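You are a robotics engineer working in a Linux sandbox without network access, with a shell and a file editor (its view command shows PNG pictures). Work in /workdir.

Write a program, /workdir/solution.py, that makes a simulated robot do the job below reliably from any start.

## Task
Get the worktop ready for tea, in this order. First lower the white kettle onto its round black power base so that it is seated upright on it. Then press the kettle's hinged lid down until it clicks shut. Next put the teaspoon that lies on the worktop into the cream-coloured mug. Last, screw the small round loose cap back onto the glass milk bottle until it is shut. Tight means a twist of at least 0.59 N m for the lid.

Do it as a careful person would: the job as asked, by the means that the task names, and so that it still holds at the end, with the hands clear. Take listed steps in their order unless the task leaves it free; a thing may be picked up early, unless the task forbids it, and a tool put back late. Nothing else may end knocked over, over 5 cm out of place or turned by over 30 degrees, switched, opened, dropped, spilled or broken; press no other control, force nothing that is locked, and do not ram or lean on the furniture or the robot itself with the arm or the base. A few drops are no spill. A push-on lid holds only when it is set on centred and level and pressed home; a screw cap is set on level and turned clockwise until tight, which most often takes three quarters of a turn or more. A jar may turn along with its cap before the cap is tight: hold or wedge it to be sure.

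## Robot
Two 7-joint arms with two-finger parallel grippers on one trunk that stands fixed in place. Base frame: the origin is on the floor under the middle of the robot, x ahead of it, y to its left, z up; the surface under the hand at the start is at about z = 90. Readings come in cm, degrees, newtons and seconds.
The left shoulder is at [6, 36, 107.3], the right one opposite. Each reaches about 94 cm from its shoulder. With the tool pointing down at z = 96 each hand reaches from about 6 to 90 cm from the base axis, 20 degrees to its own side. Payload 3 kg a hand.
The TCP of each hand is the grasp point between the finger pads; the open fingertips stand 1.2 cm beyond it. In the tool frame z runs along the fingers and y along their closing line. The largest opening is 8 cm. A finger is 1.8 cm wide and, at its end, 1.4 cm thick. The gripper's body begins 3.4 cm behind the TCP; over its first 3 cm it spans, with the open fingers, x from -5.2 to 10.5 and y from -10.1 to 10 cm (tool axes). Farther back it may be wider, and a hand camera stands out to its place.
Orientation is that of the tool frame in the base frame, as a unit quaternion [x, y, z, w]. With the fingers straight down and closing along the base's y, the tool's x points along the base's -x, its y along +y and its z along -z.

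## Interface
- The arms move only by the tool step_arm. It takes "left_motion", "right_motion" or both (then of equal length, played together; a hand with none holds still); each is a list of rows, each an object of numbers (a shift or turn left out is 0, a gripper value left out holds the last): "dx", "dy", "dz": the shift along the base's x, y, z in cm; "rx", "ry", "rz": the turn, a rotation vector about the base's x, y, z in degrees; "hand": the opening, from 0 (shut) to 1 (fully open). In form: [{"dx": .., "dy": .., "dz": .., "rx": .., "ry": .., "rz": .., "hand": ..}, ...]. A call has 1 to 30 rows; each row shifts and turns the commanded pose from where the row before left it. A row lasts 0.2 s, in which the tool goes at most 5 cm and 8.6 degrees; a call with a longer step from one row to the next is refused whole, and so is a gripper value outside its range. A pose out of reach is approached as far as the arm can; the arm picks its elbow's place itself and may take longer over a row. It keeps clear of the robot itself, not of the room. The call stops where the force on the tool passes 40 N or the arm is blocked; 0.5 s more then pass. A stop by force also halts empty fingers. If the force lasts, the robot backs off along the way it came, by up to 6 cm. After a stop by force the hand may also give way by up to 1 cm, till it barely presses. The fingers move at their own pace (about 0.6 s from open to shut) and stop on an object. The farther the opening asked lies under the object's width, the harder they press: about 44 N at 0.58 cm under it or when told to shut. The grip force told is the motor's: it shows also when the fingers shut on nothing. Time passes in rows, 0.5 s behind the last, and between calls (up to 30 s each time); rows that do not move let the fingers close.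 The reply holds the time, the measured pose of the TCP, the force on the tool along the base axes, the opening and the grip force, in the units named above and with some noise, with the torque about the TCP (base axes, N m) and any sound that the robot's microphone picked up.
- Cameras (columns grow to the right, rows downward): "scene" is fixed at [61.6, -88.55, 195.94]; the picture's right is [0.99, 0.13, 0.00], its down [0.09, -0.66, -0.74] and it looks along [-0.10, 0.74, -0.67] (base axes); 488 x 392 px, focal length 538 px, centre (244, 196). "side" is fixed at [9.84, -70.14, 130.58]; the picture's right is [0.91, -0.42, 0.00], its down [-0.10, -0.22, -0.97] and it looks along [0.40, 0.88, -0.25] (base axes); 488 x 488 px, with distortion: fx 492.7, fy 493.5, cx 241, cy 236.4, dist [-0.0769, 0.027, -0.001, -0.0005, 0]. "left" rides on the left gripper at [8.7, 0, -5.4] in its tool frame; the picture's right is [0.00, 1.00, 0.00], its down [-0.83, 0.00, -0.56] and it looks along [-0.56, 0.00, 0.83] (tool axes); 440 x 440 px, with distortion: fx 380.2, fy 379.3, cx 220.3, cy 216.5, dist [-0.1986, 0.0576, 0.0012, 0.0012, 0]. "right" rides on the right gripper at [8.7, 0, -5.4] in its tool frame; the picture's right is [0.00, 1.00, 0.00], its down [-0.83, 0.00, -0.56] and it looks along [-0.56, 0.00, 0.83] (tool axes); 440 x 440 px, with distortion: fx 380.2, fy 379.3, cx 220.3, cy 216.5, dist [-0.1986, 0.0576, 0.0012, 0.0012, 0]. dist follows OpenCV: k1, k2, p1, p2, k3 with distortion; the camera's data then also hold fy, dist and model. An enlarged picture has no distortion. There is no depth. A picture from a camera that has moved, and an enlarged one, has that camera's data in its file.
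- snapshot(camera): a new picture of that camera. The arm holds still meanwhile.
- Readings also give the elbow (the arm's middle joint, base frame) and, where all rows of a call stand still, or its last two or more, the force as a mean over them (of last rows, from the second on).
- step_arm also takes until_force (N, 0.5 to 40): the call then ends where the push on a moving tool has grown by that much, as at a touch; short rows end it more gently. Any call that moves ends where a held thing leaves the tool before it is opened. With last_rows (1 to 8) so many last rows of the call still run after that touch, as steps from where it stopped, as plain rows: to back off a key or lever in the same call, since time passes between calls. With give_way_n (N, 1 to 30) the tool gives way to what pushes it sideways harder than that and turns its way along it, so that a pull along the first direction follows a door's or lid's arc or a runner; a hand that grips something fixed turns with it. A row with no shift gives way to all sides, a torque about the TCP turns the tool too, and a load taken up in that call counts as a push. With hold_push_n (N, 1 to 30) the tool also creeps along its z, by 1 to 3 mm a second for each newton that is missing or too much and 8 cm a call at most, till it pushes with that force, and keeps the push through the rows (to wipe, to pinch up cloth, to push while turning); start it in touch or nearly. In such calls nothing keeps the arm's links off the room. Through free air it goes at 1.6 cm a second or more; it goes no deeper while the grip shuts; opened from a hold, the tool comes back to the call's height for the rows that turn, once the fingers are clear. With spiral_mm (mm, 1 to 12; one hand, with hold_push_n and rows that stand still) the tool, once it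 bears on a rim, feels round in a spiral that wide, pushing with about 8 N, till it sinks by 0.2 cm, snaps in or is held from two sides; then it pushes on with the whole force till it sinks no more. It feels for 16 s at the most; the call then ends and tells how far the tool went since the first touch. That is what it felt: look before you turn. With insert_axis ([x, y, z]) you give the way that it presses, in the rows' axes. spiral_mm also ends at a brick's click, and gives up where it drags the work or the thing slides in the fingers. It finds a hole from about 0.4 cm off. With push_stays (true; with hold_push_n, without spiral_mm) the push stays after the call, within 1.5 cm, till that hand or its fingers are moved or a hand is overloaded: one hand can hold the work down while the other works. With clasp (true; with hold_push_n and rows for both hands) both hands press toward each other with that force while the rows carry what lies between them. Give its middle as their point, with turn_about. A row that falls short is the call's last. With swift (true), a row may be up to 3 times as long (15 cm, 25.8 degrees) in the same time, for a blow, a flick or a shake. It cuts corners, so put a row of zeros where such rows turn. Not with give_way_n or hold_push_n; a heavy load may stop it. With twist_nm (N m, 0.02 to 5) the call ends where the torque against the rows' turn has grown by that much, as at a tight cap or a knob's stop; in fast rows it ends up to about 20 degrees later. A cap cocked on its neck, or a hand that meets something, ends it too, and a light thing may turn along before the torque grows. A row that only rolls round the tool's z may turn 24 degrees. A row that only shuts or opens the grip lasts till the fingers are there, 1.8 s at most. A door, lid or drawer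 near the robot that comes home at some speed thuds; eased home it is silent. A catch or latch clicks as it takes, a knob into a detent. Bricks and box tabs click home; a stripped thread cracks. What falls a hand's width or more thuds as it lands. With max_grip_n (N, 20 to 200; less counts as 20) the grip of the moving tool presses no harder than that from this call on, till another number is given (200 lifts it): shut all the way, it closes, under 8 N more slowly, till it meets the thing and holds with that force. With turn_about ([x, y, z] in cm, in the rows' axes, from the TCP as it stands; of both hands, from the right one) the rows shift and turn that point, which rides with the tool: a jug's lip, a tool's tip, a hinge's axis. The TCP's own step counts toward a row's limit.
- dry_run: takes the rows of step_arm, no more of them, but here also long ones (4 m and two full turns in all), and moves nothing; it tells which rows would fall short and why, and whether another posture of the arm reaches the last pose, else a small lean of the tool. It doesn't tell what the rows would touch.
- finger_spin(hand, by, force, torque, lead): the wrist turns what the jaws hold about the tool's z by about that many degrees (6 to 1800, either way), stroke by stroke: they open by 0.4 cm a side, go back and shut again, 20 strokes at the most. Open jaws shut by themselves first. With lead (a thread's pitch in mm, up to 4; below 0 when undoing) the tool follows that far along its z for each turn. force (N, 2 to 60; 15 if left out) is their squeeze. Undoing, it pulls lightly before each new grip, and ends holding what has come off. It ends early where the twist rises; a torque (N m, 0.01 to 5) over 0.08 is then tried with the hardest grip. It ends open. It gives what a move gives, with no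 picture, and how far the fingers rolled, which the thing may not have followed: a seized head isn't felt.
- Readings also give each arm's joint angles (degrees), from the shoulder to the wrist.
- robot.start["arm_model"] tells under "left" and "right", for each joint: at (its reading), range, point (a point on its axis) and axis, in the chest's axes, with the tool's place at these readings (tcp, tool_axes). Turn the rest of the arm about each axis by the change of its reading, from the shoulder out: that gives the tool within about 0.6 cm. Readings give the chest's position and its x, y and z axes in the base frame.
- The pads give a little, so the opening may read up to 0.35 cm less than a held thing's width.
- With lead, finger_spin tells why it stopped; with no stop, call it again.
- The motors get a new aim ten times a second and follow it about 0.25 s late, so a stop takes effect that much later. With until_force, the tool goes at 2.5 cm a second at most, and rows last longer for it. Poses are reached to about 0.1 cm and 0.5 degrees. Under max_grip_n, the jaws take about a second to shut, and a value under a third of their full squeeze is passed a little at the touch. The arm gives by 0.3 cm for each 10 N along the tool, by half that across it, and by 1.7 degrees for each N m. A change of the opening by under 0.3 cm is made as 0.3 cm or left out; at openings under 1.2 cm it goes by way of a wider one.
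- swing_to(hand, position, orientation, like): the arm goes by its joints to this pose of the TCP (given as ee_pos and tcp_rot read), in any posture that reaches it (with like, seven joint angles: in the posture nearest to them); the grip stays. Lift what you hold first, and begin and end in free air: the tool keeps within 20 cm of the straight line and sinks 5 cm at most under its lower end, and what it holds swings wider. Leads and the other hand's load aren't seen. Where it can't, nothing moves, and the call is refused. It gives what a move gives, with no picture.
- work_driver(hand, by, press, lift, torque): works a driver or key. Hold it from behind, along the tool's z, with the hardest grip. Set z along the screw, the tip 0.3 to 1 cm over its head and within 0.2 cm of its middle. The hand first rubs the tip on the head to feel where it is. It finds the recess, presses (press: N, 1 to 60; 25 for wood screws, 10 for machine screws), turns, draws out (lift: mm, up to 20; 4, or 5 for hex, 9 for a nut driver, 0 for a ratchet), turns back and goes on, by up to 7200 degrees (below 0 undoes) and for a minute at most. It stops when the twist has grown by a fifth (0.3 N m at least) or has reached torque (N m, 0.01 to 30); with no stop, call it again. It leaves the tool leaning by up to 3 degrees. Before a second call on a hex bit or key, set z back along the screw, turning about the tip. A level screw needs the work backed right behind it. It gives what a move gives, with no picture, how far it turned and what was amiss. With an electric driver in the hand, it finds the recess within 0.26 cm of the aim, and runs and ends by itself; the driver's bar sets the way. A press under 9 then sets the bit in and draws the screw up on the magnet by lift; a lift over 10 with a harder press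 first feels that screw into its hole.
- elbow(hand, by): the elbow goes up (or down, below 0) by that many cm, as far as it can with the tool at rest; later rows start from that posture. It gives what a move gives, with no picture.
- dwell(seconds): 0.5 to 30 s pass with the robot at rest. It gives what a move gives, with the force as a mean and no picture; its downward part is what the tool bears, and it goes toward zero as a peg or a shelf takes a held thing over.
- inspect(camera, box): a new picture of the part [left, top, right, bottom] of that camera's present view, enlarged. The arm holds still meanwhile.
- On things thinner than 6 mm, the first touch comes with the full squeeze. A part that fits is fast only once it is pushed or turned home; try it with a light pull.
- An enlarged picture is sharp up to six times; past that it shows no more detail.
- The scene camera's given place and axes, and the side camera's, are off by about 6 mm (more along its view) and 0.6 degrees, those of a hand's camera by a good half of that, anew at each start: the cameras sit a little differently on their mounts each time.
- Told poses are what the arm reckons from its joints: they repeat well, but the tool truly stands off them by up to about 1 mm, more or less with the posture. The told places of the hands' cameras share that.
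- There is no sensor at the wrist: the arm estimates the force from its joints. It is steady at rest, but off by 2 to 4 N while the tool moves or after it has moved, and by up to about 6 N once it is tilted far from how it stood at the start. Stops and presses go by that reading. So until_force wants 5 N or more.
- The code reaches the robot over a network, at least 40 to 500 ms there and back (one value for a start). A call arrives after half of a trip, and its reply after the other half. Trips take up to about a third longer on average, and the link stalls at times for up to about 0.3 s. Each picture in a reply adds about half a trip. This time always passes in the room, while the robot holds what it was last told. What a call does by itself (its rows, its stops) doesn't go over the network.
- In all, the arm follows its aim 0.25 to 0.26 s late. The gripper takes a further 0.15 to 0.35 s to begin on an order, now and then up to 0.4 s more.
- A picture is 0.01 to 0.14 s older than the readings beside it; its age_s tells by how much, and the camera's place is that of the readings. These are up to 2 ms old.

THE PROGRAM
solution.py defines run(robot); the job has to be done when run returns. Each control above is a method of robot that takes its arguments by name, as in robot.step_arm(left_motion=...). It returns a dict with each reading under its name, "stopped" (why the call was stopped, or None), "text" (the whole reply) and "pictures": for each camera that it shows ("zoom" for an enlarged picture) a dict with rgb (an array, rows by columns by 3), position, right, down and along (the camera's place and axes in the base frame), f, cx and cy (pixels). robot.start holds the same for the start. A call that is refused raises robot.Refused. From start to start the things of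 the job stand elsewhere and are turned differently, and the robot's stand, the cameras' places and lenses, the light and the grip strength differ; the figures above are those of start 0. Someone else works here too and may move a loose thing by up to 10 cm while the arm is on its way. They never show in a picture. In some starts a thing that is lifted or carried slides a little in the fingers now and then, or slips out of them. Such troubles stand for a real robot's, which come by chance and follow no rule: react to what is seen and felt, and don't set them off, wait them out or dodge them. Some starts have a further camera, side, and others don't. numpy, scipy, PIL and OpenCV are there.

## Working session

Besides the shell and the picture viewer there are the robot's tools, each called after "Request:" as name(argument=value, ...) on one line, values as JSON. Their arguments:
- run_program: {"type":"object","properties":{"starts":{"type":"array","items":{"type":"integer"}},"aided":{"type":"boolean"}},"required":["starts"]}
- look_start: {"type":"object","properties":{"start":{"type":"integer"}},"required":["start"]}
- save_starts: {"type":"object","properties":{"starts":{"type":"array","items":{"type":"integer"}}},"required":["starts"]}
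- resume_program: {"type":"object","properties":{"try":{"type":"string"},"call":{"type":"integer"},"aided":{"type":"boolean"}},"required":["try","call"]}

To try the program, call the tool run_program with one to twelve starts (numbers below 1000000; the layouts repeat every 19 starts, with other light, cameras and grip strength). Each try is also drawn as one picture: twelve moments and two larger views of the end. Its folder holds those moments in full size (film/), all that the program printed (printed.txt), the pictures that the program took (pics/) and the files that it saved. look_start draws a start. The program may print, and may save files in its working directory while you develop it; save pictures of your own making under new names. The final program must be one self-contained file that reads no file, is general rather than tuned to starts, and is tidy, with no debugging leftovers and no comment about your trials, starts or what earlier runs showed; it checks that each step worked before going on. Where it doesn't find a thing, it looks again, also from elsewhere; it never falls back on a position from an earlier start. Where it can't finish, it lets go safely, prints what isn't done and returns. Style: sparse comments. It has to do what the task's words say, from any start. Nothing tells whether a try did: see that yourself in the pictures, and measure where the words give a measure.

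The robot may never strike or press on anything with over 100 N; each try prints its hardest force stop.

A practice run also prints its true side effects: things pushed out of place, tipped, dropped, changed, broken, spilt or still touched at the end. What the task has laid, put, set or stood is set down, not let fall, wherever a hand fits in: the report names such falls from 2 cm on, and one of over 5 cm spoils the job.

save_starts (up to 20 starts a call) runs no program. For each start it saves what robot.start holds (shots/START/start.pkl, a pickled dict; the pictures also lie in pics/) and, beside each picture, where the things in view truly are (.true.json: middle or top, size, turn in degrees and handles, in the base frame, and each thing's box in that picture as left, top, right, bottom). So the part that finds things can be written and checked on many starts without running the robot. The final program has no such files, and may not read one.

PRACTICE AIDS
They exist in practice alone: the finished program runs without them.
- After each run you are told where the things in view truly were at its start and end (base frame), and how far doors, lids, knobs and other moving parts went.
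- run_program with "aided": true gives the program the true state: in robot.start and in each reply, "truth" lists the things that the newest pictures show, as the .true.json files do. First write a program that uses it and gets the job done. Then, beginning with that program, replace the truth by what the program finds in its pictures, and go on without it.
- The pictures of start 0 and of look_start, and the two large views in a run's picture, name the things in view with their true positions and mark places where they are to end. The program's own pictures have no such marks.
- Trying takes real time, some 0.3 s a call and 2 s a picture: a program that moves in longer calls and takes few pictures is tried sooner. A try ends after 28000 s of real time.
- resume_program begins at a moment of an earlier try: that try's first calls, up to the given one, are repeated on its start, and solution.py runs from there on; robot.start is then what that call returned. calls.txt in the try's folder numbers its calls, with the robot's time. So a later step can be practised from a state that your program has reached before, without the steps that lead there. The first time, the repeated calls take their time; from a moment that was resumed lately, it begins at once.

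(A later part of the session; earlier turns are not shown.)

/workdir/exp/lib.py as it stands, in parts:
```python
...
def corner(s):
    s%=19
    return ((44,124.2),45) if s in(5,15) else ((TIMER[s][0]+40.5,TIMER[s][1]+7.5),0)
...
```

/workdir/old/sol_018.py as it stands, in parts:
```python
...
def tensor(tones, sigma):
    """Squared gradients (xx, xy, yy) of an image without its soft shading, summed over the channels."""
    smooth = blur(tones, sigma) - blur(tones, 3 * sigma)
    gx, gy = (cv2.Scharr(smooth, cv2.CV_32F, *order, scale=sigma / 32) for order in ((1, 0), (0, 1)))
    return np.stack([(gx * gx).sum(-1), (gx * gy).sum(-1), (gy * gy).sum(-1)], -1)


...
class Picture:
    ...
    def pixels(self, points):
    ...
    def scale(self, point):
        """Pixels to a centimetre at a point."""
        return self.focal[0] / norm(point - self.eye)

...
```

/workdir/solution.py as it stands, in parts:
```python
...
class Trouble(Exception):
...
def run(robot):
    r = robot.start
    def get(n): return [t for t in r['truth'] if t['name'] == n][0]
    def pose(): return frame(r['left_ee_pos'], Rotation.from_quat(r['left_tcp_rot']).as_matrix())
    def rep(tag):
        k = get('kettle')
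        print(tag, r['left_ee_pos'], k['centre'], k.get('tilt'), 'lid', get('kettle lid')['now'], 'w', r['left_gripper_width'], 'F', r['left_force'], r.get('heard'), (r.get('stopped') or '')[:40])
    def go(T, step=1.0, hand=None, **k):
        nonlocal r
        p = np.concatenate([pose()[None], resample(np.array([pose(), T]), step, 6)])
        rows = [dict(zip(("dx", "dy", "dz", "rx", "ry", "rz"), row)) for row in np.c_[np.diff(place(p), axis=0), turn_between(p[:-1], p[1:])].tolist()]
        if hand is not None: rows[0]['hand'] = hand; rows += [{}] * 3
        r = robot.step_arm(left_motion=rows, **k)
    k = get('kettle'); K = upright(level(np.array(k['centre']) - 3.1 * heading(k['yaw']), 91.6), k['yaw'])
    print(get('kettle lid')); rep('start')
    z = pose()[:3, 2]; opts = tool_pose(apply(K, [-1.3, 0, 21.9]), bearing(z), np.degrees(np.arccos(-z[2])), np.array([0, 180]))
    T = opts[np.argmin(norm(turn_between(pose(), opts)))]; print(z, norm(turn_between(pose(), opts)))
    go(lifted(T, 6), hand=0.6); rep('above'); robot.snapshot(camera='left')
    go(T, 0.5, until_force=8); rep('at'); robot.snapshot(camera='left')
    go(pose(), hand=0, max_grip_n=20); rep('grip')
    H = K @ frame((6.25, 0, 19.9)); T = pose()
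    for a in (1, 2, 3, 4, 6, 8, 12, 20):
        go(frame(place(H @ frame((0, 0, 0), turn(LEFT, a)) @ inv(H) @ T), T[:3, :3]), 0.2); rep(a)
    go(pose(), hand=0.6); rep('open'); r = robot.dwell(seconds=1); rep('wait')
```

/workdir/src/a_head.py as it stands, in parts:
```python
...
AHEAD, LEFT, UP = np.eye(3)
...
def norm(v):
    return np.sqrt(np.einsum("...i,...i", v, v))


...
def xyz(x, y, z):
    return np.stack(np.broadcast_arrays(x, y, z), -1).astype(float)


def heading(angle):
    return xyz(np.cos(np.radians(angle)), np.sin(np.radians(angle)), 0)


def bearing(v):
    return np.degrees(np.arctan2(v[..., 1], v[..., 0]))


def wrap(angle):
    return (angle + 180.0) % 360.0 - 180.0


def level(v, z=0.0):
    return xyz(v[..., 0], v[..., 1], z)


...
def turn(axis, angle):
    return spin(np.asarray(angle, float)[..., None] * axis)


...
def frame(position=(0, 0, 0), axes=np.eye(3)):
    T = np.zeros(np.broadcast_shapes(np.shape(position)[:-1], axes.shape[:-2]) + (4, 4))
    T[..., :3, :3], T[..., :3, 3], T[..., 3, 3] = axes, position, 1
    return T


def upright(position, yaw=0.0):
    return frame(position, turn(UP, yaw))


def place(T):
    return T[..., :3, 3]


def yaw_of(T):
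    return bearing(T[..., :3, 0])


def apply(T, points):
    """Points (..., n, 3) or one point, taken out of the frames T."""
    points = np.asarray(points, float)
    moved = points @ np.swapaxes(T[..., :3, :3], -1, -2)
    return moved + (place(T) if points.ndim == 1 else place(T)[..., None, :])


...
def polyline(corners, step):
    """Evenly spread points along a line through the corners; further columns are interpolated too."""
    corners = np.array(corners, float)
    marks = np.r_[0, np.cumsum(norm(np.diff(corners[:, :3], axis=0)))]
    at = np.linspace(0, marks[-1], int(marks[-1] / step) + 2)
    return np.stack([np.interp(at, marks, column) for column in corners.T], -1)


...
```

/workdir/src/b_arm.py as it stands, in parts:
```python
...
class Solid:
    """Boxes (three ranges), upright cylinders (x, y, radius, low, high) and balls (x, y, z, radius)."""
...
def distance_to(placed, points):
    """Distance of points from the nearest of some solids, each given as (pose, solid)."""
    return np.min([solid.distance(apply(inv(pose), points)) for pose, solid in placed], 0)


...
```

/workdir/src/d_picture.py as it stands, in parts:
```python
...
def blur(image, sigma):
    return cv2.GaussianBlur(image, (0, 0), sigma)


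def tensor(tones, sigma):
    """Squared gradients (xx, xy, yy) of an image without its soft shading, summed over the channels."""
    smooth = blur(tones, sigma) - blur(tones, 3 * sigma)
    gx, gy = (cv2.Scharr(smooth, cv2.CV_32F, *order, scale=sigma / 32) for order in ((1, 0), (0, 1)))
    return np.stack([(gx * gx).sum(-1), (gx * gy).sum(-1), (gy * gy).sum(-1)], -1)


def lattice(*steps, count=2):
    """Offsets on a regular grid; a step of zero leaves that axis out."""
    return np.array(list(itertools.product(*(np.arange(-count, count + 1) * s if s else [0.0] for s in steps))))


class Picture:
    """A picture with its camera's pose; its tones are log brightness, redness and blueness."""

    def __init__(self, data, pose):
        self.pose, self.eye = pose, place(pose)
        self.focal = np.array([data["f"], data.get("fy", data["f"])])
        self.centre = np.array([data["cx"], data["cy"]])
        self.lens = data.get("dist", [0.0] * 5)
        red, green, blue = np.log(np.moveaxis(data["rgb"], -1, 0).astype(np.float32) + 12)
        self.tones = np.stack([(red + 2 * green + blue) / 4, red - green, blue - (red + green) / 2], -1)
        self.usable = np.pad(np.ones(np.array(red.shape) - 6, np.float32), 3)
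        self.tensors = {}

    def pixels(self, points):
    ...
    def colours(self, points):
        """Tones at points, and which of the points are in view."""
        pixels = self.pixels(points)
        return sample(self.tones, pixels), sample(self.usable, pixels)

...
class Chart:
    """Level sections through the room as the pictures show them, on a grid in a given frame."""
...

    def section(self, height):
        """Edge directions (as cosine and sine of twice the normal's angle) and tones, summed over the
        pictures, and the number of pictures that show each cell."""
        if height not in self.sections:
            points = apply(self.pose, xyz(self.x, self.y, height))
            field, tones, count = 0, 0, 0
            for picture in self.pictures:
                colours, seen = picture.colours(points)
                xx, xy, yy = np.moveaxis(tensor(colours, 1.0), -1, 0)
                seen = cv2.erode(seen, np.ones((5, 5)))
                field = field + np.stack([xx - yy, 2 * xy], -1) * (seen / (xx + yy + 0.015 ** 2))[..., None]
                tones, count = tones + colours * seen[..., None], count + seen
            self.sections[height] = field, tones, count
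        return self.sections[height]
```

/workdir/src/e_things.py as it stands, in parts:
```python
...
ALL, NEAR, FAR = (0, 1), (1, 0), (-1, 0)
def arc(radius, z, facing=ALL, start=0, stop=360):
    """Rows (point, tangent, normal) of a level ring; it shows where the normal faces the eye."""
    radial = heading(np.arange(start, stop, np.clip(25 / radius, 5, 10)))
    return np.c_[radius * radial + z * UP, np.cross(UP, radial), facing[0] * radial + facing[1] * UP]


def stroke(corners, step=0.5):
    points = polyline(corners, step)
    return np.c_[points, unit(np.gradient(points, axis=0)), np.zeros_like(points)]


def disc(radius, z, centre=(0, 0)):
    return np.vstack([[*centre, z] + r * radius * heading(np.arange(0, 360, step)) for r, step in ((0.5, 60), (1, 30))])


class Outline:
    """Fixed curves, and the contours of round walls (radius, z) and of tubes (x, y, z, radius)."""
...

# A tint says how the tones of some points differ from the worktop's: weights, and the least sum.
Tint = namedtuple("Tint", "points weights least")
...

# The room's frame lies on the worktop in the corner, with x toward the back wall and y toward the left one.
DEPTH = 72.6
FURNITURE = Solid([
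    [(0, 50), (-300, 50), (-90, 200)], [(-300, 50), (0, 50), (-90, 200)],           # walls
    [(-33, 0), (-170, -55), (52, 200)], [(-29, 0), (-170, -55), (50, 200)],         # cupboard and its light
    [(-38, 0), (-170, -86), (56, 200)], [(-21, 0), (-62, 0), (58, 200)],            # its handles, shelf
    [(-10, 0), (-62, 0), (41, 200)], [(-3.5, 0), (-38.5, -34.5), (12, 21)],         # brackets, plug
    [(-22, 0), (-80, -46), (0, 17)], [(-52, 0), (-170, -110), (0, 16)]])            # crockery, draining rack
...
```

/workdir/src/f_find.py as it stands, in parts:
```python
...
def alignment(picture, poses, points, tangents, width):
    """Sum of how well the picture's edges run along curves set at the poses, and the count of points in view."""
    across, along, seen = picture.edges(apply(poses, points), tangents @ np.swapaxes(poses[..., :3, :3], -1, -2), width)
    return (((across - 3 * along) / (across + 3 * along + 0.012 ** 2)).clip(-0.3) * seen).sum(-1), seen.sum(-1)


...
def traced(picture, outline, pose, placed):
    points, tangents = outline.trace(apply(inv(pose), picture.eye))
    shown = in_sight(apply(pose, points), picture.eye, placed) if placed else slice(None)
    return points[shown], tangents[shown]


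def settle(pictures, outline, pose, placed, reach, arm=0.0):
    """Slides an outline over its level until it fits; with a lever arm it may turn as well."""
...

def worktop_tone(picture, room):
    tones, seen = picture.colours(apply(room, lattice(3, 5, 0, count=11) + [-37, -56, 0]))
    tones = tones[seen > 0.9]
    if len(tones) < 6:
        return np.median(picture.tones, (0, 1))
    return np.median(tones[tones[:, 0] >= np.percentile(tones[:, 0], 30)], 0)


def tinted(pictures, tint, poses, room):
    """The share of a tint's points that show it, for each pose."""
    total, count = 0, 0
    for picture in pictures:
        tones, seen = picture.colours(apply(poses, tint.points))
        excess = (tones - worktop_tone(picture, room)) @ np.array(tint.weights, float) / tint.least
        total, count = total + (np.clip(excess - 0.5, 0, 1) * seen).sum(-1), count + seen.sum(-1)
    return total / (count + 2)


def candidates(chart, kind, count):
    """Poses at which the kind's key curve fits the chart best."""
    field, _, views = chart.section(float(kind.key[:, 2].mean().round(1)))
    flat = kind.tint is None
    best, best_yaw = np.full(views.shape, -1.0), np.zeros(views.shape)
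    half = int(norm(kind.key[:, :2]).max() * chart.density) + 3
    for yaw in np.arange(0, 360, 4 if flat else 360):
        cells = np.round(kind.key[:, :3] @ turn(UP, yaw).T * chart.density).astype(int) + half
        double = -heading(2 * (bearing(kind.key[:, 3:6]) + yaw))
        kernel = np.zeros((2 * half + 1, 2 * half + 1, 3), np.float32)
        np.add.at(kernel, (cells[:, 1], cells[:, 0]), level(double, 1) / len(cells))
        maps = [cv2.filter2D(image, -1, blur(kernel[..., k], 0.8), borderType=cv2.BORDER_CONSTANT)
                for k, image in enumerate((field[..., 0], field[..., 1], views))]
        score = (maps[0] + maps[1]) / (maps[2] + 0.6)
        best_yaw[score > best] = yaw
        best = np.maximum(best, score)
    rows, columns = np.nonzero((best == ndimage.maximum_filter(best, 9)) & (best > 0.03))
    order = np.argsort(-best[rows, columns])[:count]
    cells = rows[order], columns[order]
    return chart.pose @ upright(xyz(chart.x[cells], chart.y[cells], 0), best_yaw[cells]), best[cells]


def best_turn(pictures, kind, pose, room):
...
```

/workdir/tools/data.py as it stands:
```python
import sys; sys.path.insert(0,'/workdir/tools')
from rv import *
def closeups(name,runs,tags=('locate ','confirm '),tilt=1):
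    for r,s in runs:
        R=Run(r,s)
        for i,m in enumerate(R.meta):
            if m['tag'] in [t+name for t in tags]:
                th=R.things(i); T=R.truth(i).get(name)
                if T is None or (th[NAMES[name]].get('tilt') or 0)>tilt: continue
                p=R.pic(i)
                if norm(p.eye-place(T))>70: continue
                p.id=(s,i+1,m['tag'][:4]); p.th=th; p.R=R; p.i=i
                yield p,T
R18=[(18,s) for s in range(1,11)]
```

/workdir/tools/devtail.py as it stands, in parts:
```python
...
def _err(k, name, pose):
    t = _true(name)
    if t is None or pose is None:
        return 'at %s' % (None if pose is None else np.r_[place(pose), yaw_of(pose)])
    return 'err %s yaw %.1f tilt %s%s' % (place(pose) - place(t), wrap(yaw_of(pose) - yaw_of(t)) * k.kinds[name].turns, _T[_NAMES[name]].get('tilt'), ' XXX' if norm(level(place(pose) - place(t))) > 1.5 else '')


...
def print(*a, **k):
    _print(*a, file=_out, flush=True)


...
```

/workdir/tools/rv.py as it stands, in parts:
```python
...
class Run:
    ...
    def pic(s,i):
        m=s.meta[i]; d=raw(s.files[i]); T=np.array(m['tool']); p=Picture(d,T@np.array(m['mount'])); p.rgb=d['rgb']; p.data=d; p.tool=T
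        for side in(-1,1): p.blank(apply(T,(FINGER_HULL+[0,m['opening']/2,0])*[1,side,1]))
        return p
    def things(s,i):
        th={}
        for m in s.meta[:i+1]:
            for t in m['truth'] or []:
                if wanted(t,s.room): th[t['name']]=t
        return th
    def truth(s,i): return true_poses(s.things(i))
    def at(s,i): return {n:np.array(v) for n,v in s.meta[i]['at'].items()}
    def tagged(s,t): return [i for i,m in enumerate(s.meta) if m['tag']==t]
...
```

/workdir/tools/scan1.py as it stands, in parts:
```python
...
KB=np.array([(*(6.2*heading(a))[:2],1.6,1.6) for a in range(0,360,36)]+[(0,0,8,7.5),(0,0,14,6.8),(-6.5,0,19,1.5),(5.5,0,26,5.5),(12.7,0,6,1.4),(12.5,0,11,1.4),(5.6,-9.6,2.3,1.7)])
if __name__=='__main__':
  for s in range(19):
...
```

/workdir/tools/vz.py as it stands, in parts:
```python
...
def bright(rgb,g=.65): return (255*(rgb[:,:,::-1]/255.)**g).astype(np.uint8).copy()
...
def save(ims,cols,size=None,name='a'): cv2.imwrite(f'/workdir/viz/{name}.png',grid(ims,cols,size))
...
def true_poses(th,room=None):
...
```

```bash
cd /workdir; grep -B3 -A2 "^press" runs/018_start3/log.txt | cut -c1-130; sed -i "s/opts = tool_pose(apply(K, \[-1.3, 0, 21.9\]), bearing(z), np.degrees(np.arccos(-z\[2\]))/opts = tool_pose(apply(K, [-1.3, 0, 21.9]), 5, 48/; s/go(lifted(T, 6), hand=0.6)/go(lifted(pose(), 3)); go(lifted(T, 7), 2, hand=0.6)/" solution.py
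```

```text
[162.9 #65 p13]     step_arm stopped:  heard: click
[165.1 #66 p13] reach left n 182 score 27.5 [  -9.   39.   16.   58.  -54.   56. -120.] off 2.4
[169.1 #67 p13]     step_arm stopped: stopped in row 17 (left hand): the force on the tool changed by as much as was asked; the co
press stopped in row 17 (left hand): the force on the tool changed by as much as was asked; the commanded pose now lies on the row
1
[172.7 #69 p13] reach left n 206 score 7.9 [ -12.   22.   22.   57.  -41.   74. -111.] off 1.6
```

Request:
resume_program(try="018_start3", call=68, aided=true)

```text
start 3: the program ran to its end; ended at 197 s after 16 calls; force stops 0; side effects: none; picture: runs/023_start3/film.png
truly, at the start (base frame, cm): kettle middle [51.8, 33.4, 99.8], turned 82.0 degrees; kettle base top [90.4, 42.6, 91.7], turned 175.0 degrees; kettle lid middle [52.0, 35.6, 115.6], turned to 81.8 degrees (shut 0.0, open 82.0); teaspoon middle [42.0, 3.8, 90.7], turned -53.0 degrees; mug middle [56.0, 10.2, 94.7], turned -90.0 degrees; glass milk bottle middle [73.2, -1.2, 99.4], turned -54.0 degrees; lid middle [55.0, -12.0, 90.6], turned -90.0 degrees
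truly, at the end (base frame, cm): kettle middle [90.8, 39.2, 101.4], turned -81.0 degrees; kettle base top [90.4, 42.6, 91.7], turned 175.0 degrees; kettle lid middle [90.4, 42.0, 111.5], turned to -0.0 degrees (shut 0.0, open 82.0); teaspoon middle [42.0, 3.8, 90.7], turned -53.0 degrees; mug middle [56.0, 10.2, 94.7], turned -90.0 degrees; glass milk bottle middle [73.2, -1.2, 99.4], turned -54.0 degrees; kettle switch middle [81.7, 35.3, 93.8], turned to 0.0 degrees (shut 0.0, open 14.0); kettle base middle [90.4, 42.6, 91.1], turned -165.0 degrees; kettle base plug middle [108.8, 26.0, 107.0], turned -90.0 degrees; kettle base cord middle [99.5, 26.8, 93.3]; dial middle [69.0, 53.0, 94.8], turned to 0.0 degrees (shut 0.0, open 355.0); kitchen timer middle [69.0, 53.0, 91.7], turned -75.0 degrees; kitchen scale middle [75.5, 20.0, 90.9], turned -90.0 degrees; tea box middle [100.0, 37.0, 154.9], turned -87.0 degrees; measuring jug middle [98.0, 7.0, 97.2], turned -120.0 degrees; glass storage jar middle [100.0, 51.0, 159.2], turned -90.0 degrees
truly, parts that move: kettle lid turns from 0 (shut) to 82 (open) degrees: 81.8 at the start, -0 to 82 on the way, -0 at the end; kettle switch turns from 0 (shut) to 14 (open) degrees: 0 at the start, 0 to 0 on the way, 0 at the end; dial turns from 0 (shut) to 355 (open) degrees: 0 at the start, 0 to 0 on the way, 0 at the end; kitchen scale tare button slides from 0 (shut) to 2 (open) mm: -0 at the start, -0 to -0 on the way, -0 at the end
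{'name': 'kettle lid', 'centre': [90.4, 42.1, 111.5], 'handles': [[90.2, 43.7, 113.8]], 'moves': 'turns', 'axis': [0.99, 0.15, 0.0], 'pivot': [91.2, 36.3, 111.5], 'now': -0.0, 'shut_open': [0.0, 82.0]}
start [89.59, 43.19, 119.7] [90.8, 39.3, 101.4] 0 lid -0.0 w 0.0 F [1.9, 1.3, -2.2] None 
[ 0.54  0.53 -0.65] [159.43  36.39]
above [90.19, 43.71, 120.57] [90.8, 39.3, 101.4] 0 lid -0.0 w 4.77 F [-1.1, 1.3, -1.3] None 
at [90.16, 43.59, 113.74] [90.8, 39.3, 101.4] 0 lid -0.0 w 4.77 F [0.1, -0.3, 3.6] None 
grip [90.19, 43.69, 113.86] [90.8, 39.3, 101.4] 0 lid -0.0 w 2.32 F [1.6, 1.2, 2.9] None 
1 [90.19, 43.69, 113.86] [90.8, 39.3, 101.4] 0 lid -0.0 w 2.32 F [1.2, 1.2, 1.5] None 
2 [90.21, 43.62, 113.89] [90.8, 39.3, 101.4] 0 lid 0.0 w 2.32 F [-1.4, 3.6, -1.6] None 
3 [90.21, 43.56, 114.17] [90.8, 39.3, 101.4] 0 lid 2.0 w 2.32 F [0.2, 2.6, -3.3] None 
4 [90.25, 43.46, 114.49] [90.8, 39.3, 101.4] 0 lid 4.1 w 2.32 F [-0.6, 2.0, -2.6] None 
6 [90.22, 43.39, 114.58] [90.8, 39.2, 101.4] 0 lid 5.0 w 2.32 F [-1.0, 1.2, -3.6] None 
8 [90.23, 43.29, 114.94] [90.8, 39.2, 101.4] 0 lid 7.4 w 2.3 F [-0.6, 0.6, -4.0] None 
12 [90.29, 43.12, 115.4] [90.9, 39.3, 101.4] 0 lid 10.5 w 2.26 F [-2.1, 0.9, -3.3] None 
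20 [90.33, 42.44, 116.31] [90.9, 39.1, 101.4] 1 lid 16.7 w 2.24 F [-0.9, 3.7, -1.3] None 
open [90.3, 42.39, 116.31] [90.8, 39.2, 101.4] 0 lid -0.0 w 4.85 F [0.7, 1.4, -2.0] click 
wait [90.3, 42.39, 116.31] [90.8, 39.2, 101.4] 0 lid -0.0 w 4.85 F [0.8, 1.4, -2.0] None
```

```bash
cd /workdir; cat src/a_head.py > solution.py; cat >> solution.py <<'E'

np.set_printoptions(precision=2, suppress=True, linewidth=200)
def run(robot):
    def rep(r, tag):
        T = frame(r['left_ee_pos'], Rotation.from_quat(r['left_tcp_rot']).as_matrix())
        k = [t for t in r['truth'] if t['name'] == 'kettle'][0]; l = [t for t in r['truth'] if t['name'] == 'kettle lid'][0]
        print(tag, r['t'], place(T), apply(inv(T), np.array(k['centre'])), k['foot_top_z'][0], k.get('tilt'), l['now'], 'w', r['left_gripper_width'], r['left_finger_force'], r['left_force'], (r.get('stopped') or '')[:50], r.get('heard'))
    rep(robot.step_arm(left_motion=[{'dz': 0.35}] * 4), 'up')
    for i in range(8):
        rep(robot.step_arm(left_motion=[{'dx': 0.3, 'rz': -1.5}, {'dx': 0.6, 'rz': -3}, {'dx': 0.6, 'rz': -3}, {'dx': 0.3, 'rz': -1.5}]), 'go')
    rep(robot.step_arm(left_motion=[{'dz': 0.4}] * 6), 'up')
    for i in range(6):
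        rep(robot.step_arm(left_motion=[{'dx': 0.6, 'rz': -1}, {'dx': 1.2, 'rz': -2}, {'dx': 1.2, 'rz': -2}, {'dx': 0.6, 'rz': -1}]), 'go')
E
```

```text
(no output)
```

Request:
resume_program(try="018_start4", call=35, aided=true)

```text
start 4: the program ran to its end; ended at 91 s after 16 calls; force stops 0; side effects: timer was pushed out of place; kettle is still touched; picture: runs/024_start4/film.png
truly, at the start (base frame, cm): kettle middle [43.1, 32.4, 99.8], turned 38.0 degrees; kettle base top [89.4, 36.2, 91.7], turned -23.0 degrees; kettle lid middle [44.7, 33.8, 115.6], turned to 81.8 degrees (shut 0.0, open 82.0); teaspoon middle [39.8, -8.1, 90.7], turned -150.0 degrees; mug middle [48.3, 7.7, 94.7], turned 50.0 degrees; glass milk bottle middle [61.2, -4.5, 99.4], turned -58.0 degrees; dial middle [64.0, 48.0, 94.8], turned to 0.0 degrees (shut 0.0, open 355.0); kettle switch middle [50.9, 26.4, 92.2], turned to 0.0 degrees (shut 0.0, open 14.0); kitchen timer middle [64.0, 48.0, 91.7], turned -75.0 degrees
truly, at the end (base frame, cm): kettle middle [81.7, 41.3, 103.4], turned -68.0 degrees; kettle base top [89.4, 36.2, 91.7], turned -23.0 degrees; kettle lid middle [82.4, 39.8, 119.3], turned to 81.8 degrees (shut 0.0, open 82.0); teaspoon middle [39.8, -8.1, 90.7], turned -150.0 degrees; mug middle [48.3, 7.7, 94.7], turned 50.0 degrees; glass milk bottle middle [61.2, -4.5, 99.4], turned -58.0 degrees; kettle switch middle [73.7, 35.1, 95.9], turned to 0.0 degrees (shut 0.0, open 14.0); kettle base middle [89.4, 36.2, 91.1], turned -3.0 degrees; kettle base plug middle [103.8, 21.0, 107.0], turned -90.0 degrees; kettle base cord middle [100.7, 32.2, 93.5]; dial middle [71.0, 53.9, 94.8], turned to 0.0 degrees (shut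 0.0, open 355.0); kitchen timer middle [71.0, 53.9, 91.7], turned -10.0 degrees; kitchen scale middle [70.5, 15.0, 90.9], turned -90.0 degrees; measuring jug middle [93.0, 2.0, 97.2], turned -120.0 degrees; kitchen scale tare button middle [61.9, 9.5, 91.9], slid to -0.0 (shut 0.0, open 0.2)
truly, parts that move: kettle lid turns from 0 (shut) to 82 (open) degrees: 81.8 at the start, 81.7 to 81.9 on the way, 81.8 at the end; dial turns from 0 (shut) to 355 (open) degrees: 0 at the start, 0 to 0 on the way, 0 at the end; kettle switch turns from 0 (shut) to 14 (open) degrees: 0 at the start, 0 to 0 on the way, 0 at the end; kitchen scale tare button slides from 0 (shut) to 2 (open) mm: -0 at the start, -0 to -0 on the way, -0 at the end
up 68.2 [ 47.74  35.99 109.54] [-5.4   8.29  1.92] 91.1 2 81.8 w 2.53 45.9 [-1.9, -1.8, -10.3]  None
go 70.4 [ 49.52  35.99 109.42] [-5.46  8.23  1.89] 91.1 1 81.9 w 2.53 46.4 [-2.5, -2.6, -11.3]  None
go 71.9 [ 51.31  35.94 109.19] [-5.31  8.33  1.65] 90.4 3 81.9 w 2.56 45.5 [-2.9, -2.8, -4.4]  None
go 73.3 [ 53.12  36.   109.26] [-5.32  8.37  1.67] 90.4 3 81.8 w 2.56 46.3 [-3.7, -0.7, -4.2]  None
go 74.8 [ 54.9   35.97 109.23] [-5.35  8.37  1.65] 90.5 3 81.8 w 2.56 46.1 [-4.7, -2.6, -4.4]  None
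go 76.2 [ 56.71  35.92 109.26] [-5.39  8.39  1.71] 90.5 3 81.7 w 2.56 46.0 [-2.6, -3.0, -3.8]  None
go 77.7 [ 58.53  36.01 109.25] [-5.37  8.39  1.69] 90.5 3 81.8 w 2.56 46.0 [-4.8, -2.2, -4.1]  None
go 79.1 [ 60.36  36.01 109.29] [-5.41  8.32  1.67] 90.5 3 81.8 w 2.56 46.0 [-4.1, -2.3, -5.4]  None
go 80.6 [ 62.19  36.04 109.27] [-5.43  8.39  1.64] 90.4 3 81.8 w 2.56 46.2 [-3.9, -4.2, -4.4]  None
up 82.4 [ 62.15  36.02 111.77] [-5.35  8.35  1.69] 93.1 2 81.8 w 2.56 45.8 [-3.0, -4.2, -11.0]  None
go 83.9 [ 65.76  35.98 111.79] [-5.37  8.38  1.65] 93.1 2 81.8 w 2.56 46.0 [-3.7, -5.0, -9.3]  None
go 85.3 [ 69.33  35.95 111.75] [-5.34  8.34  1.66] 93.1 2 81.8 w 2.56 45.6 [-2.8, -4.3, -11.4]  None
go 86.8 [ 72.89  35.96 111.75] [-5.38  8.35  1.72] 93.1 2 81.8 w 2.56 45.7 [-4.7, -4.5, -10.7]  None
go 88.4 [ 76.49  35.99 111.75] [-5.37  8.36  1.73] 93.2 2 81.8 w 2.56 46.5 [-1.7, -4.1, -11.0]  None
go 89.8 [ 80.1   35.93 111.74] [-5.45  8.34  1.67] 93.2 2 81.8 w 2.56 45.9 [-2.8, -3.8, -10.8]  None
go 91.3 [ 83.72  35.95 111.72] [-5.41  8.35  1.71] 93.2 2 81.8 w 2.56 45.7 [-1.6, -2.7, -12.3]  None
```

```bash
cd /workdir; cp old/sol_018.py solution.py; cat > /tmp/v6.py <<'E'
import sys; sys.path.insert(0,"/workdir/tools")
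from data import *
ims=[]
for r,s in R18:
    R=Run(r,s); out=[]
    for i in (3,4,R.tagged('locate spoon')[0],R.tagged('locate cap')[0]):
        p=R.pic(i); 
        out.append([np.sqrt(np.percentile(tensor(p.tones,sg)[...,::2].sum(-1),30))*1000 for sg in (0.9,1.4,2.2,3.5)])
    print(s,np.array(out).round(1).tolist())
    i=R.tagged('locate mug')[-1] if s==4 else (R.tagged('confirm mug')[-1]+1); p=R.pic(i); T=R.truth(i)['mug']
    c=p.pixels(place(T)+[0,0,7]); r=int(min(219,p.scale(place(T)+[0,0,7])*8)); c=np.clip(c,r,440-r).astype(int)
    ims.append(cv2.resize(bright(p.rgb,.8)[c[1]-r:c[1]+r,c[0]-r:c[0]+r],(250,250)))
for s,i in ((4,29),(5,32),(2,23),(8,23),(10,21)):
    R=Run(18,s); ims.append(cv2.resize(bright(R.pic(i).rgb,.8),(250,250),interpolation=cv2.INTER_AREA))
save(ims,5)
E
python3 /tmp/v6.py
```

```text
1 [[4.300000190734863, 4.5, 4.599999904632568, 6.099999904632568], [4.300000190734863, 5.199999809265137, 7.599999904632568, 15.100000381469727], [2.4000000953674316, 2.5, 2.700000047683716, 3.5], [2.0999999046325684, 2.299999952316284, 2.5, 3.200000047683716]]
2 [[5.0, 5.099999904632568, 5.0, 6.099999904632568], [5.199999809265137, 5.599999904632568, 6.400000095367432, 10.199999809265137], [3.5, 3.5999999046325684, 3.5999999046325684, 4.300000190734863], [2.0, 2.200000047683716, 2.5, 3.299999952316284]]
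3 [[3.5, 3.799999952316284, 4.300000190734863, 6.599999904632568], [3.5999999046325684, 4.400000095367432, 6.300000190734863, 12.899999618530273], [2.5999999046325684, 2.9000000953674316, 3.4000000953674316, 5.099999904632568], [2.0999999046325684, 2.200000047683716, 2.4000000953674316, 3.0999999046325684]]
4 [[6.199999809265137, 6.300000190734863, 6.0, 6.800000190734863], [5.800000190734863, 6.199999809265137, 7.0, 11.100000381469727], [2.200000047683716, 2.5999999046325684, 3.0, 4.300000190734863], [1.7000000476837158, 2.0, 2.299999952316284, 3.200000047683716]]
5 [[3.700000047683716, 3.9000000953674316, 4.0, 5.5], [3.5, 4.0, 5.199999809265137, 8.600000381469727], [3.0, 3.200000047683716, 3.5999999046325684, 5.099999904632568], [2.5999999046325684, 2.700000047683716, 2.9000000953674316, 3.700000047683716]]
6 [[6.099999904632568, 6.099999904632568, 5.699999809265137, 6.400000095367432], [5.099999904632568, 5.300000190734863, 5.5, 6.5], [1.899999976158142, 2.299999952316284, 3.0, 4.699999809265137], [1.7000000476837158, 1.899999976158142, 2.200000047683716, 2.799999952316284]]
7 [[4.199999809265137, 4.400000095367432, 4.300000190734863, 5.599999904632568], [4.400000095367432, 4.800000190734863, 5.699999809265137, 9.600000381469727], [3.0, 3.0, 2.799999952316284, 3.200000047683716], [3.4000000953674316, 3.4000000953674316, 3.200000047683716, 3.5999999046325684]]
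8 [[4.599999904632568, 4.699999809265137, 4.5, 5.400000095367432], [3.799999952316284, 4.099999904632568, 4.5, 6.099999904632568], [3.4000000953674316, 3.5, 3.5, 4.099999904632568], [3.299999952316284, 3.200000047683716, 3.0999999046325684, 3.200000047683716]]
9 [[3.200000047683716, 3.4000000953674316, 3.799999952316284, 5.5], [3.200000047683716, 3.799999952316284, 5.0, 8.199999809265137], [2.700000047683716, 2.9000000953674316, 3.299999952316284, 4.599999904632568], [2.5, 2.5999999046325684, 2.5999999046325684, 3.0]]
10 [[5.5, 5.5, 5.400000095367432, 6.099999904632568], [4.599999904632568, 4.800000190734863, 5.0, 6.300000190734863], [2.5999999046325684, 3.0, 3.700000047683716, 6.099999904632568], [2.4000000953674316, 2.5, 2.700000047683716, 3.5]]
```

View /workdir/viz/a.png

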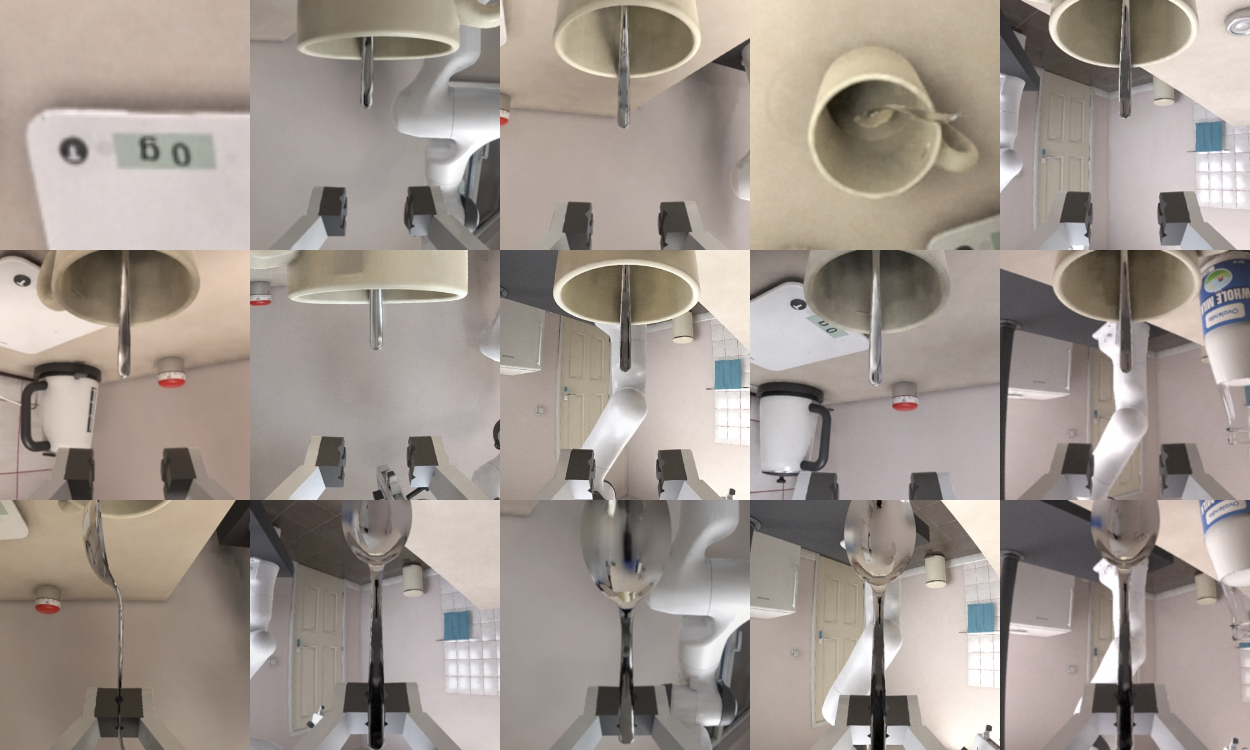

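```bash
cd /workdir; python3 - <<'E'
s=open('src/d_picture.py').read()
s=s.replace('''    """A picture with its camera's pose; its tones are log brightness, redness and blueness."""''','''    """A picture with its camera's pose; its tones are log brightness, redness, blueness and roughness."""''')
s=s.replace('''        self.tones = np.stack([(red + 2 * green + blue) / 4, red - green, blue - (red + green) / 2], -1)
''','''        tones = np.stack([(red + 2 * green + blue) / 4, red - green, blue - (red + green) / 2], -1)
        energy = tensor(tones, 1.0)[..., ::2].sum(-1)
        self.tones = np.dstack([tones, blur(energy / (energy + 0.016 ** 2), 1.0)])
''')
s=s.replace('''    """Squared gradients (xx, xy, yy) of an image without its soft shading, summed over the channels."""
    smooth = blur(tones, sigma) - blur(tones, 3 * sigma)''','''    """Squared gradients (xx, xy, yy) of an image without its soft shading, summed over the colours."""
    smooth = blur(tones[..., :3], sigma) - blur(tones[..., :3], 3 * sigma)''')
i=s.index('    def section(self, height)')
s=s[:i]+'''    def section(self, height):
        """Edge directions (cosine and sine of twice the normal's angle) summed over the pictures, and their count."""
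        if height not in self.sections:
            points, total = apply(self.pose, xyz(self.x, self.y, height)), 0
            for picture in self.pictures:
                tones, seen = picture.colours(points)
                xx, xy, yy = np.moveaxis(tensor(tones, 1.0), -1, 0)
                energy = xx + yy + 0.015 ** 2
                total = total + np.array([xx - yy, 2 * xy, energy]) / energy * cv2.erode(seen, np.ones((5, 5)))
            self.sections[height] = total
        return self.sections[height]
'''
open('src/d_picture.py','w').write(s)

s=open('src/e_things.py').read()
i=s.index('# A tint says'); j=s.index("# The room's frame")
s=s[:i]+'''# A mark says how the tones at some points differ from the worktop's: their weighted sum should lie
# nearer to the second of its levels than to the first.
Mark = namedtuple("Mark", "points weights levels")
DARK, BLUE, RED, YELLOW, ROUGH = (-1, 0, 0, 0), (0, -0.5, 1, 0), (0, 1, 0, 0), (0, -1.2, -1.5, 0), (0, 0, 0, 1)
BUSY, PLAIN = (ROUGH, (0.1, 0.5)), (ROUGH, (0.6, 0.2))

# A kind of thing, in a frame at the middle of its foot. Its key is a level curve to search for.
Kind = namedtuple("Kind", "solid outline key marks turns")


def lid_frame(angle):
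    """The kettle lid's frame, at the middle of its underside, when it stands open by the angle."""
    return frame(HINGE, turn(LEFT, angle)) @ frame(-level(HINGE))


def kettle_kind(lid_angle):
    handle = [(7.0, 17.85), (9.5, 18.1), (11.55, 17.3), (12.35, 15.7), (12.55, 7.6), (11.2, 4.8), (8.4, 3.9)]
    handle = [(x, 0, z, 1.15) for x, z in handle]
    lid, is_open = lid_frame(lid_angle), lid_angle > 45
    plate = apply(lid, np.vstack([disc(5.0, 0.3), disc(2.0, 0.5), [KNOB - 0.8 * UP]]))
    switch = [(*(r * heading(-60))[:2], 2.3, 1.5) for r in (9.3, 11.3)]
    solid = Solid(cylinders=[(0, 0, 7.9, 0, 6), (0, 0, 7.4, 6, 12), (0, 0, 6.8, 12, 19.7)],
                  balls=[*polyline(handle, 1.6), *np.c_[plate, np.full(len(plate), 1.3)], *switch, (-6.8, 0, 18.6, 1.3)])
    brim = arc(5.85, 0.1, (0, 0), 20, 340)
    curves = [np.c_[apply(lid, brim[:, :3]), brim[:, 3:6] @ lid[:3, :3].T, brim[:, 6:]], arc(7.87, 1.9, (1, 0.09))]
    curves += [arc(5.85, 19.5, ALL, 25, 140), arc(5.85, 19.5, ALL, 220, 335)] * is_open
    marks = [Mark(points, DARK, (0.25, 0.8)) for points in (polyline(handle, 1.0)[1:-1, :3], apply(lid, disc(4.5, 0.3)))]
    outline = Outline(curves, [[(7.75, 2), (7.15, 8), (6.1, 18.5)]], [handle])
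    return Kind(solid, outline, arc(5.85, 19.5 if is_open else 20.0), marks, True)


def mug_kind(with_spoon):
    handle = [(x, 0, z, 0.65) for x, z in ((4.3, 7.8), (5.7, 7.9), (6.8, 6.9), (7.0, 4.6), (4.3, 2.1))]
    solid = Solid(cylinders=[(0, 0, 4.0, 0, 9.6)] + [(0, 0, 5.5, 9.5, 14.5)] * with_spoon,
                  balls=polyline(handle, 1.2) + [0, 0, 0, 0.3])
    outline = Outline([arc(3.9, 9.4), arc(3.55, 9.4), arc(3.8, 0.2, NEAR)], [[(3.9, 0.8), (3.9, 9)]], [handle])
    return Kind(solid, outline, arc(3.7, 9.5), [Mark(disc(3.0, 8.5), YELLOW, (0.04, 0.12))], True)


def bottle_kind(capped):
    solid = Solid(cylinders=[(0, 0, 3.6, 0, 10), (0, 0, 3.0, 10, 14), (0, 0, 2.3, 14, 19.2)])
    top = [arc(2.1, 19.15), arc(1.6, 19.05), arc(2.15, 18.0, NEAR)] if capped else [arc(1.8, 18.7), arc(1.9, 17.25)]
    wall = [(3.6, 0.8), (3.62, 8.3), (3.25, 10.5), (2.62, 13), (1.9, 16.5)]
    marks = [Mark(disc(1.8, 11), (0.2, -0.5, 1, 0), (-0.02, 0.04)), Mark(arc(1.9, 18.3)[:, :3], *BUSY)]
    return Kind(solid, Outline([*top, arc(2.6, 13), arc(3.5, 0.15, NEAR)], [wall]), arc(1.9, 18.2), marks, False)


def cap_kind():
    marks = [Mark(disc(1.9, 1.1), BLUE, (0, 0.08)), Mark(disc(1.9, 1.1), *BUSY), Mark(arc(3.8, 0)[:, :3], *PLAIN)]
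    outline = Outline([arc(2.1, 1.1), arc(1.6, 1.05), arc(2.17, 0.02, NEAR)])
    return Kind(Solid(cylinders=[(0, 0, 2.2, 0, 1.2)]), outline, arc(2.15, 0.8), marks, False)


def spoon_kind():
    half = [(-6.95, 0.15, 0.15), (-6.3, 0.42, 0.25), (-3, 0.3, 0.65), (0, 0.2, 1.05), (1.9, 0.15, 1.2), (2.6, 0.4, 1.0),
            (3.4, 1.15, 0.9), (4.4, 1.45, 0.85), (5.5, 1.35, 0.9), (6.5, 0.85, 1.0), (6.95, 0.15, 1.0)]
    edges = [stroke(np.array(half) * [1, side, 1], 0.35) for side in (-1, 1)]
    solid = Solid(balls=[(x, 0, 0.7, 0.7) for x in range(-6, 3)] + [(4.5, 0, 0.7, 1.5), (6, 0, 0.7, 1.1)])
    flanks = [[(-8.5, 0, 0), (-7, 1.8 * s, 0), (1, 1.8 * s, 0), (4.5, 3 * s, 0), (8.5, 0, 0)] for s in (-1, 1)]
    marks = [Mark(disc(1.1, 0.7, (4.8, 0)), *BUSY), Mark(polyline([(-6.5, 0, 0.3), (2, 0, 1.2)], 0.7), *BUSY),
             *(Mark(polyline(flank, 1.0), *PLAIN) for flank in flanks)]
    return Kind(solid, Outline(edges), np.vstack(edges), marks, True)


def slab_kind(x, y, radius, height, blueness):
    """A thing with a rounded oblong top, whose corners have their centres at x and y."""
    corners = np.array([(x, y, height), (-x, y, height), (-x, -y, height), (x, -y, height)])
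    rim = np.vstack([corner + radius * heading(np.linspace(0, 90, 6) + 90 * k) for k, corner in enumerate(corners)])
    rim = stroke(np.vstack([rim, rim[:1]]), 1.0)
    solid = Solid([[(-x - a, x + a), (-y - b, y + b), (0, height + 0.3)] for a, b in ((radius, 0), (0, radius))],
                  [(*corner[:2], radius, 0, height + 0.3) for corner in corners])
    return Kind(solid, Outline([rim]), rim, [Mark(rim[::3, :3] * [0.92, 0.92, 1], BLUE, blueness)], False)


HINGE, KNOB = np.array([6.2, 0, 19.9]), np.array([-1.3, 0, 2.7])
KINDS = {
    "basin": slab_kind(8.5, 10.2, 8.0, 14.2, (0.25, 0.75)),
    "scale": slab_kind(8.9, 6.3, 2.2, 1.7, (0.03, 0.09)),
    "timer": Kind(Solid(cylinders=[(0, 0, 3.3, 0, 6.2)]), Outline([arc(3.1, 5.3)]), arc(3.1, 5.3),
                  [Mark(disc(2.2, 5.9), RED, (0.25, 0.75))], False),
    "kettle": kettle_kind(82),
    "base": Kind(Solid(cylinders=[(0, 0, 9.1, 0, 2.4)]), Outline([arc(8.95, 2.25), arc(7.9, 1.65)]), arc(9.0, 1.8),
                 [Mark(disc(7.0, 1.7), DARK, (0.3, 0.9))], False),
    "mug": mug_kind(False),
    "bottle": bottle_kind(False),
    "cap": cap_kind(),
    "spoon": spoon_kind(),
}

'''+s[j:]
open('src/e_things.py','w').write(s)

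s=open('src/f_find.py').read()
i=s.index('def worktop_tone')
s=s[:i]+'''def worktop_tone(picture, room):
    tones, seen = picture.colours(apply(room, lattice(3, 5, 0, count=11) + [-37, -56, 0]))
    tones = tones[seen > 0.9] if (seen > 0.9).sum() > 5 else picture.tones[::9, ::9].reshape(-1, 4)
    return np.median(tones[tones[:, 0] >= np.percentile(tones[:, 0], 30)], 0) * [1, 1, 1, 0]


def marked(pictures, marks, poses, room):
    """How well the pictures show all the marks at each of the poses, up to 1."""
    grounds, result = [worktop_tone(picture, room) for picture in pictures], 1.0
    for points, weights, (bad, good) in marks:
        total, count = 0, 0
        for picture, ground in zip(pictures, grounds):
            tones, seen = picture.colours(apply(poses, points))
            shown = np.clip(((tones - ground) @ weights - bad) / (good - bad), 0, 1)
            total, count = total + (shown * seen).sum(-1), count + seen.sum(-1)
        result = result * np.minimum(1, 0.15 + (total + 0.5) / (count + 1))
    return result


def candidates(chart, kind):
    """Poses at which the kind's key curve fits the chart better than nearby, and how well."""
    section = chart.section(float(kind.key[:, 2].mean().round(1)))
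    best, best_yaw = np.full(chart.x.shape, -1.0), np.zeros(chart.x.shape)
    half = int(norm(kind.key[:, :2]).max() * chart.density) + 3
    for yaw in np.arange(0, 360, 4 if kind is KINDS["spoon"] else 360):
        cells = np.round(kind.key[:, :3] @ turn(UP, yaw).T * chart.density).astype(int) + half
        double = -heading(2 * (bearing(kind.key[:, 3:6]) + yaw))
        kernel = np.zeros((2 * half + 1, 2 * half + 1, 3), np.float32)
        np.add.at(kernel, (cells[:, 1], cells[:, 0]), level(double, 1) / len(cells))
        cosine, sine, views = (cv2.filter2D(image, -1, blur(kernel[..., k], 0.8), borderType=cv2.BORDER_CONSTANT)
                               for k, image in enumerate(section))
        score = (cosine + sine) / (views + 0.6)
        best_yaw[score > best] = yaw
        best = np.maximum(best, score)
    cells = np.nonzero((best == ndimage.maximum_filter(best, 7)) & (best > 0.02))
    return chart.pose @ upright(xyz(chart.x[cells], chart.y[cells], 0), best_yaw[cells]), best[cells]


def likeness(pictures, kind, pose, others):
    """How well the edges in the pictures follow the kind's outline at the pose, up to 1."""
    total, count = 0, 0
    for picture in pictures:
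        edges = traced(picture, kind.outline, pose, others + [(pose, kind.solid)])
        agreement, seen = alignment(picture, pose, *edges, 0.08 * picture.scale(apply(pose, kind.key[0, :3])))
        total, count = total + agreement, count + seen
    return total / (count + 12)


def best_turn(pictures, kind, pose, room):
    poses = pose @ upright((0, 0, 0), np.arange(0, 360, 5.0))
    score = 60.0 * len(pictures) * marked(pictures, kind.marks, poses, room)
    for picture, (k, trial) in itertools.product(pictures, enumerate(poses)):
        edges = traced(picture, kind.outline, trial, [(trial, kind.solid)])
        total, seen = alignment(picture, trial, *edges, 0.3 * picture.scale(place(pose)))
        score[k] += total - 0.25 * seen
    return poses[np.argmax(score)]


def fit(pictures, kind, pose, others, reach=0.8):
    return settle(pictures, kind.outline, pose, others + [(pose, kind.solid)], reach, 7.0 * kind.turns)


def find(chart, kind, room, others):
    """The likeliest pose of a kind of thing on the worktop, and how sure it is, up to 1."""
    pictures, (poses, scores) = chart.pictures, candidates(chart, kind)
    spots = place(inv(room) @ poses)
    free = (spots[:, 0] > -DEPTH) & (distance_to([(room, FURNITURE), *others], place(poses) + 0.6 * UP) > 0)
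    poses, scores = poses[free], scores[free]
    if not len(poses):
        return None, 0.0
    trials = poses[:, None] @ upright((0, 0, 0), np.arange(0, 360, 15.0 if kind.turns else 360))
    round_key = kind.turns and kind is not KINDS["spoon"]
    if not round_key:
        trials = trials[:, ::12]
    shown = marked(pictures, kind.marks, trials, room)
    found = []
    for k in np.argsort(-scores * shown.max(1))[:4]:
        pose = best_turn(pictures, kind, poses[k], room) if round_key else trials[k, shown[k].argmax()]
        pose = fit(pictures, kind, pose, others)
        found.append((pose, likeness(pictures, kind, pose, others) * marked(pictures, kind.marks, pose, room)))
    return max(found, key=lambda pair: pair[1])
'''
open('src/f_find.py','w').write(s)
E
cat > tools/evf.py <<'E'
"""true score / error / best false score of find, over surveys and close-ups"""
import sys; sys.path.insert(0,"/workdir/tools")
from data import *
import collections, multiprocessing as mp
cv2.setNumThreads(1)
def kinds_at(R,i):
    th=R.things(i); k=dict(KINDS)
    if 'kettle lid' in th and th['kettle lid']['now']<30: k['kettle']=kettle_kind(0)
    return k
def groups(R):
    out=[];last=None
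    for i,m in enumerate(R.meta):
        t=m['tag']
        if t=='survey' or t.startswith('locate'):
            if last==(t,i-1) and len(out[-1][1])<5: out[-1][1].append(i)
            else: out.append((t,[i]))
            last=(t,i)
    return out
def one(a):
    r,s,names=a; R=Run(r,s); res=[]
    for tag,idx in groups(R):
        i=idx[-1]; tp=true_poses(R.things(i),R.room); P=[R.pic(j) for j in idx]; K=kinds_at(R,i)
        todo=[n for n in (names if tag=='survey' else [tag[7:]]) if n in names and n in tp and abs(tp[n][2,3]-90)<0.8 and (R.things(i).get(NAMES.get(n),{}).get('tilt') or 0)<25]
        if 'base' in todo and tp['kettle'][2,3]>91: todo.remove('base')
        if tag!='survey' and todo and norm(place(R.at(i)[todo[0]])-place(tp[todo[0]]))>15: continue
        ch=Chart(P,R.room,(-DEPTH-8,6),(-125,6),4) if tag=='survey' else todo and Chart(P,upright(place(R.at(i)[todo[0]]),yaw_of(R.room)),(-22,22),(-22,22),5)
        for n in todo:
            order=list(KINDS); others=[(tp[o],K[o].solid) for o in tp if o!=n and (tag!='survey' or order.index(o)<order.index(n))]
            t=time.time(); pose,q=find(ch,K[n],R.room,others); t=time.time()-t
            e=norm(level(place(pose)-place(tp[n]))) if pose is not None else 99; y=abs(wrap(yaw_of(pose)-yaw_of(tp[n])))*K[n].turns if pose is not None else 0
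            mask=Solid(cylinders=[(0,0,5,0,0.7)]); _,f=find(ch,K[n],R.room,others+[(tp[n],mask)]) if FALSE else (0,0)
            res.append((n,tag[:3],s,i+1,q,e,y,f,t))
    return res
FALSE=True
if __name__=='__main__':
    names=sys.argv[2].split(',') if len(sys.argv)>2 else list(KINDS)
    runs=eval(sys.argv[1])
    with mp.Pool(2) as pool: res=sum(pool.map(one,[(r,s,names) for r,s in runs],1),[])
    G=collections.defaultdict(list)
    for x in res: G[x[:2]].append(x)
    for k,v in sorted(G.items()):
        lim=2.5 if k[0] in('basin','scale') else 1.0
        good=[x for x in v if x[5]<lim and x[6]<10]; a=np.array([x[4:] for x in good] or [[0]*5]); fs=sorted(v,key=lambda x:-x[7])
        print(k,len(good),'score',np.percentile(a[:,0],[0,10,50]),'err',np.percentile(a[:,1],[50,100]),'yaw %.1f'%a[:,2].max(),'false %.2f %.2f (s%dp%d)'%(np.median([x[7] for x in v]),fs[0][7],*fs[0][2:4]),'low s%dp%d'%min(good or v,key=lambda x:x[4])[2:4],'%.1fs'%a[:,4].mean(),
              ' '.join('s%dp%d:%.2f/%.1f/%.0f'%x[2:7] for x in v if x not in good))
E
time python3 tools/evf.py R18 spoon,cap,bottle,base
```

```text
multiprocessing.pool.RemoteTraceback: 
"""
Traceback (most recent call last):
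  File "/workdir/tools/evf.py", line 31, in one
    mask=Solid(cylinders=[(0,0,5,0,0.7)]); _,f=find(ch,K[n],R.room,others+[(tp[n],mask)]) if FALSE else (0,0)
  File "/workdir/src/b_arm.py", line 116, in __init__
    self.bounds = corners.min(0) - 12, corners.max(0) + 12
                  ~~~~~~~~~~~^^^
ValueError: zero-size array to reduction operation minimum which has no identity
"""

The above exception was the direct cause of the following exception:

Traceback (most recent call last):
  File "/workdir/tools/evf.py", line 38, in <module>
    with mp.Pool(2) as pool: res=sum(pool.map(one,[(r,s,names) for r,s in runs],1),[])
                                     ~~~~~~~~^^^^^^^^^^^^^^^^^^^^^^^^^^^^^^^^^^^^^
ValueError: zero-size array to reduction operation minimum which has no identity

real	0m13.990s
user	0m26.955s
sys	0m0.446s
```

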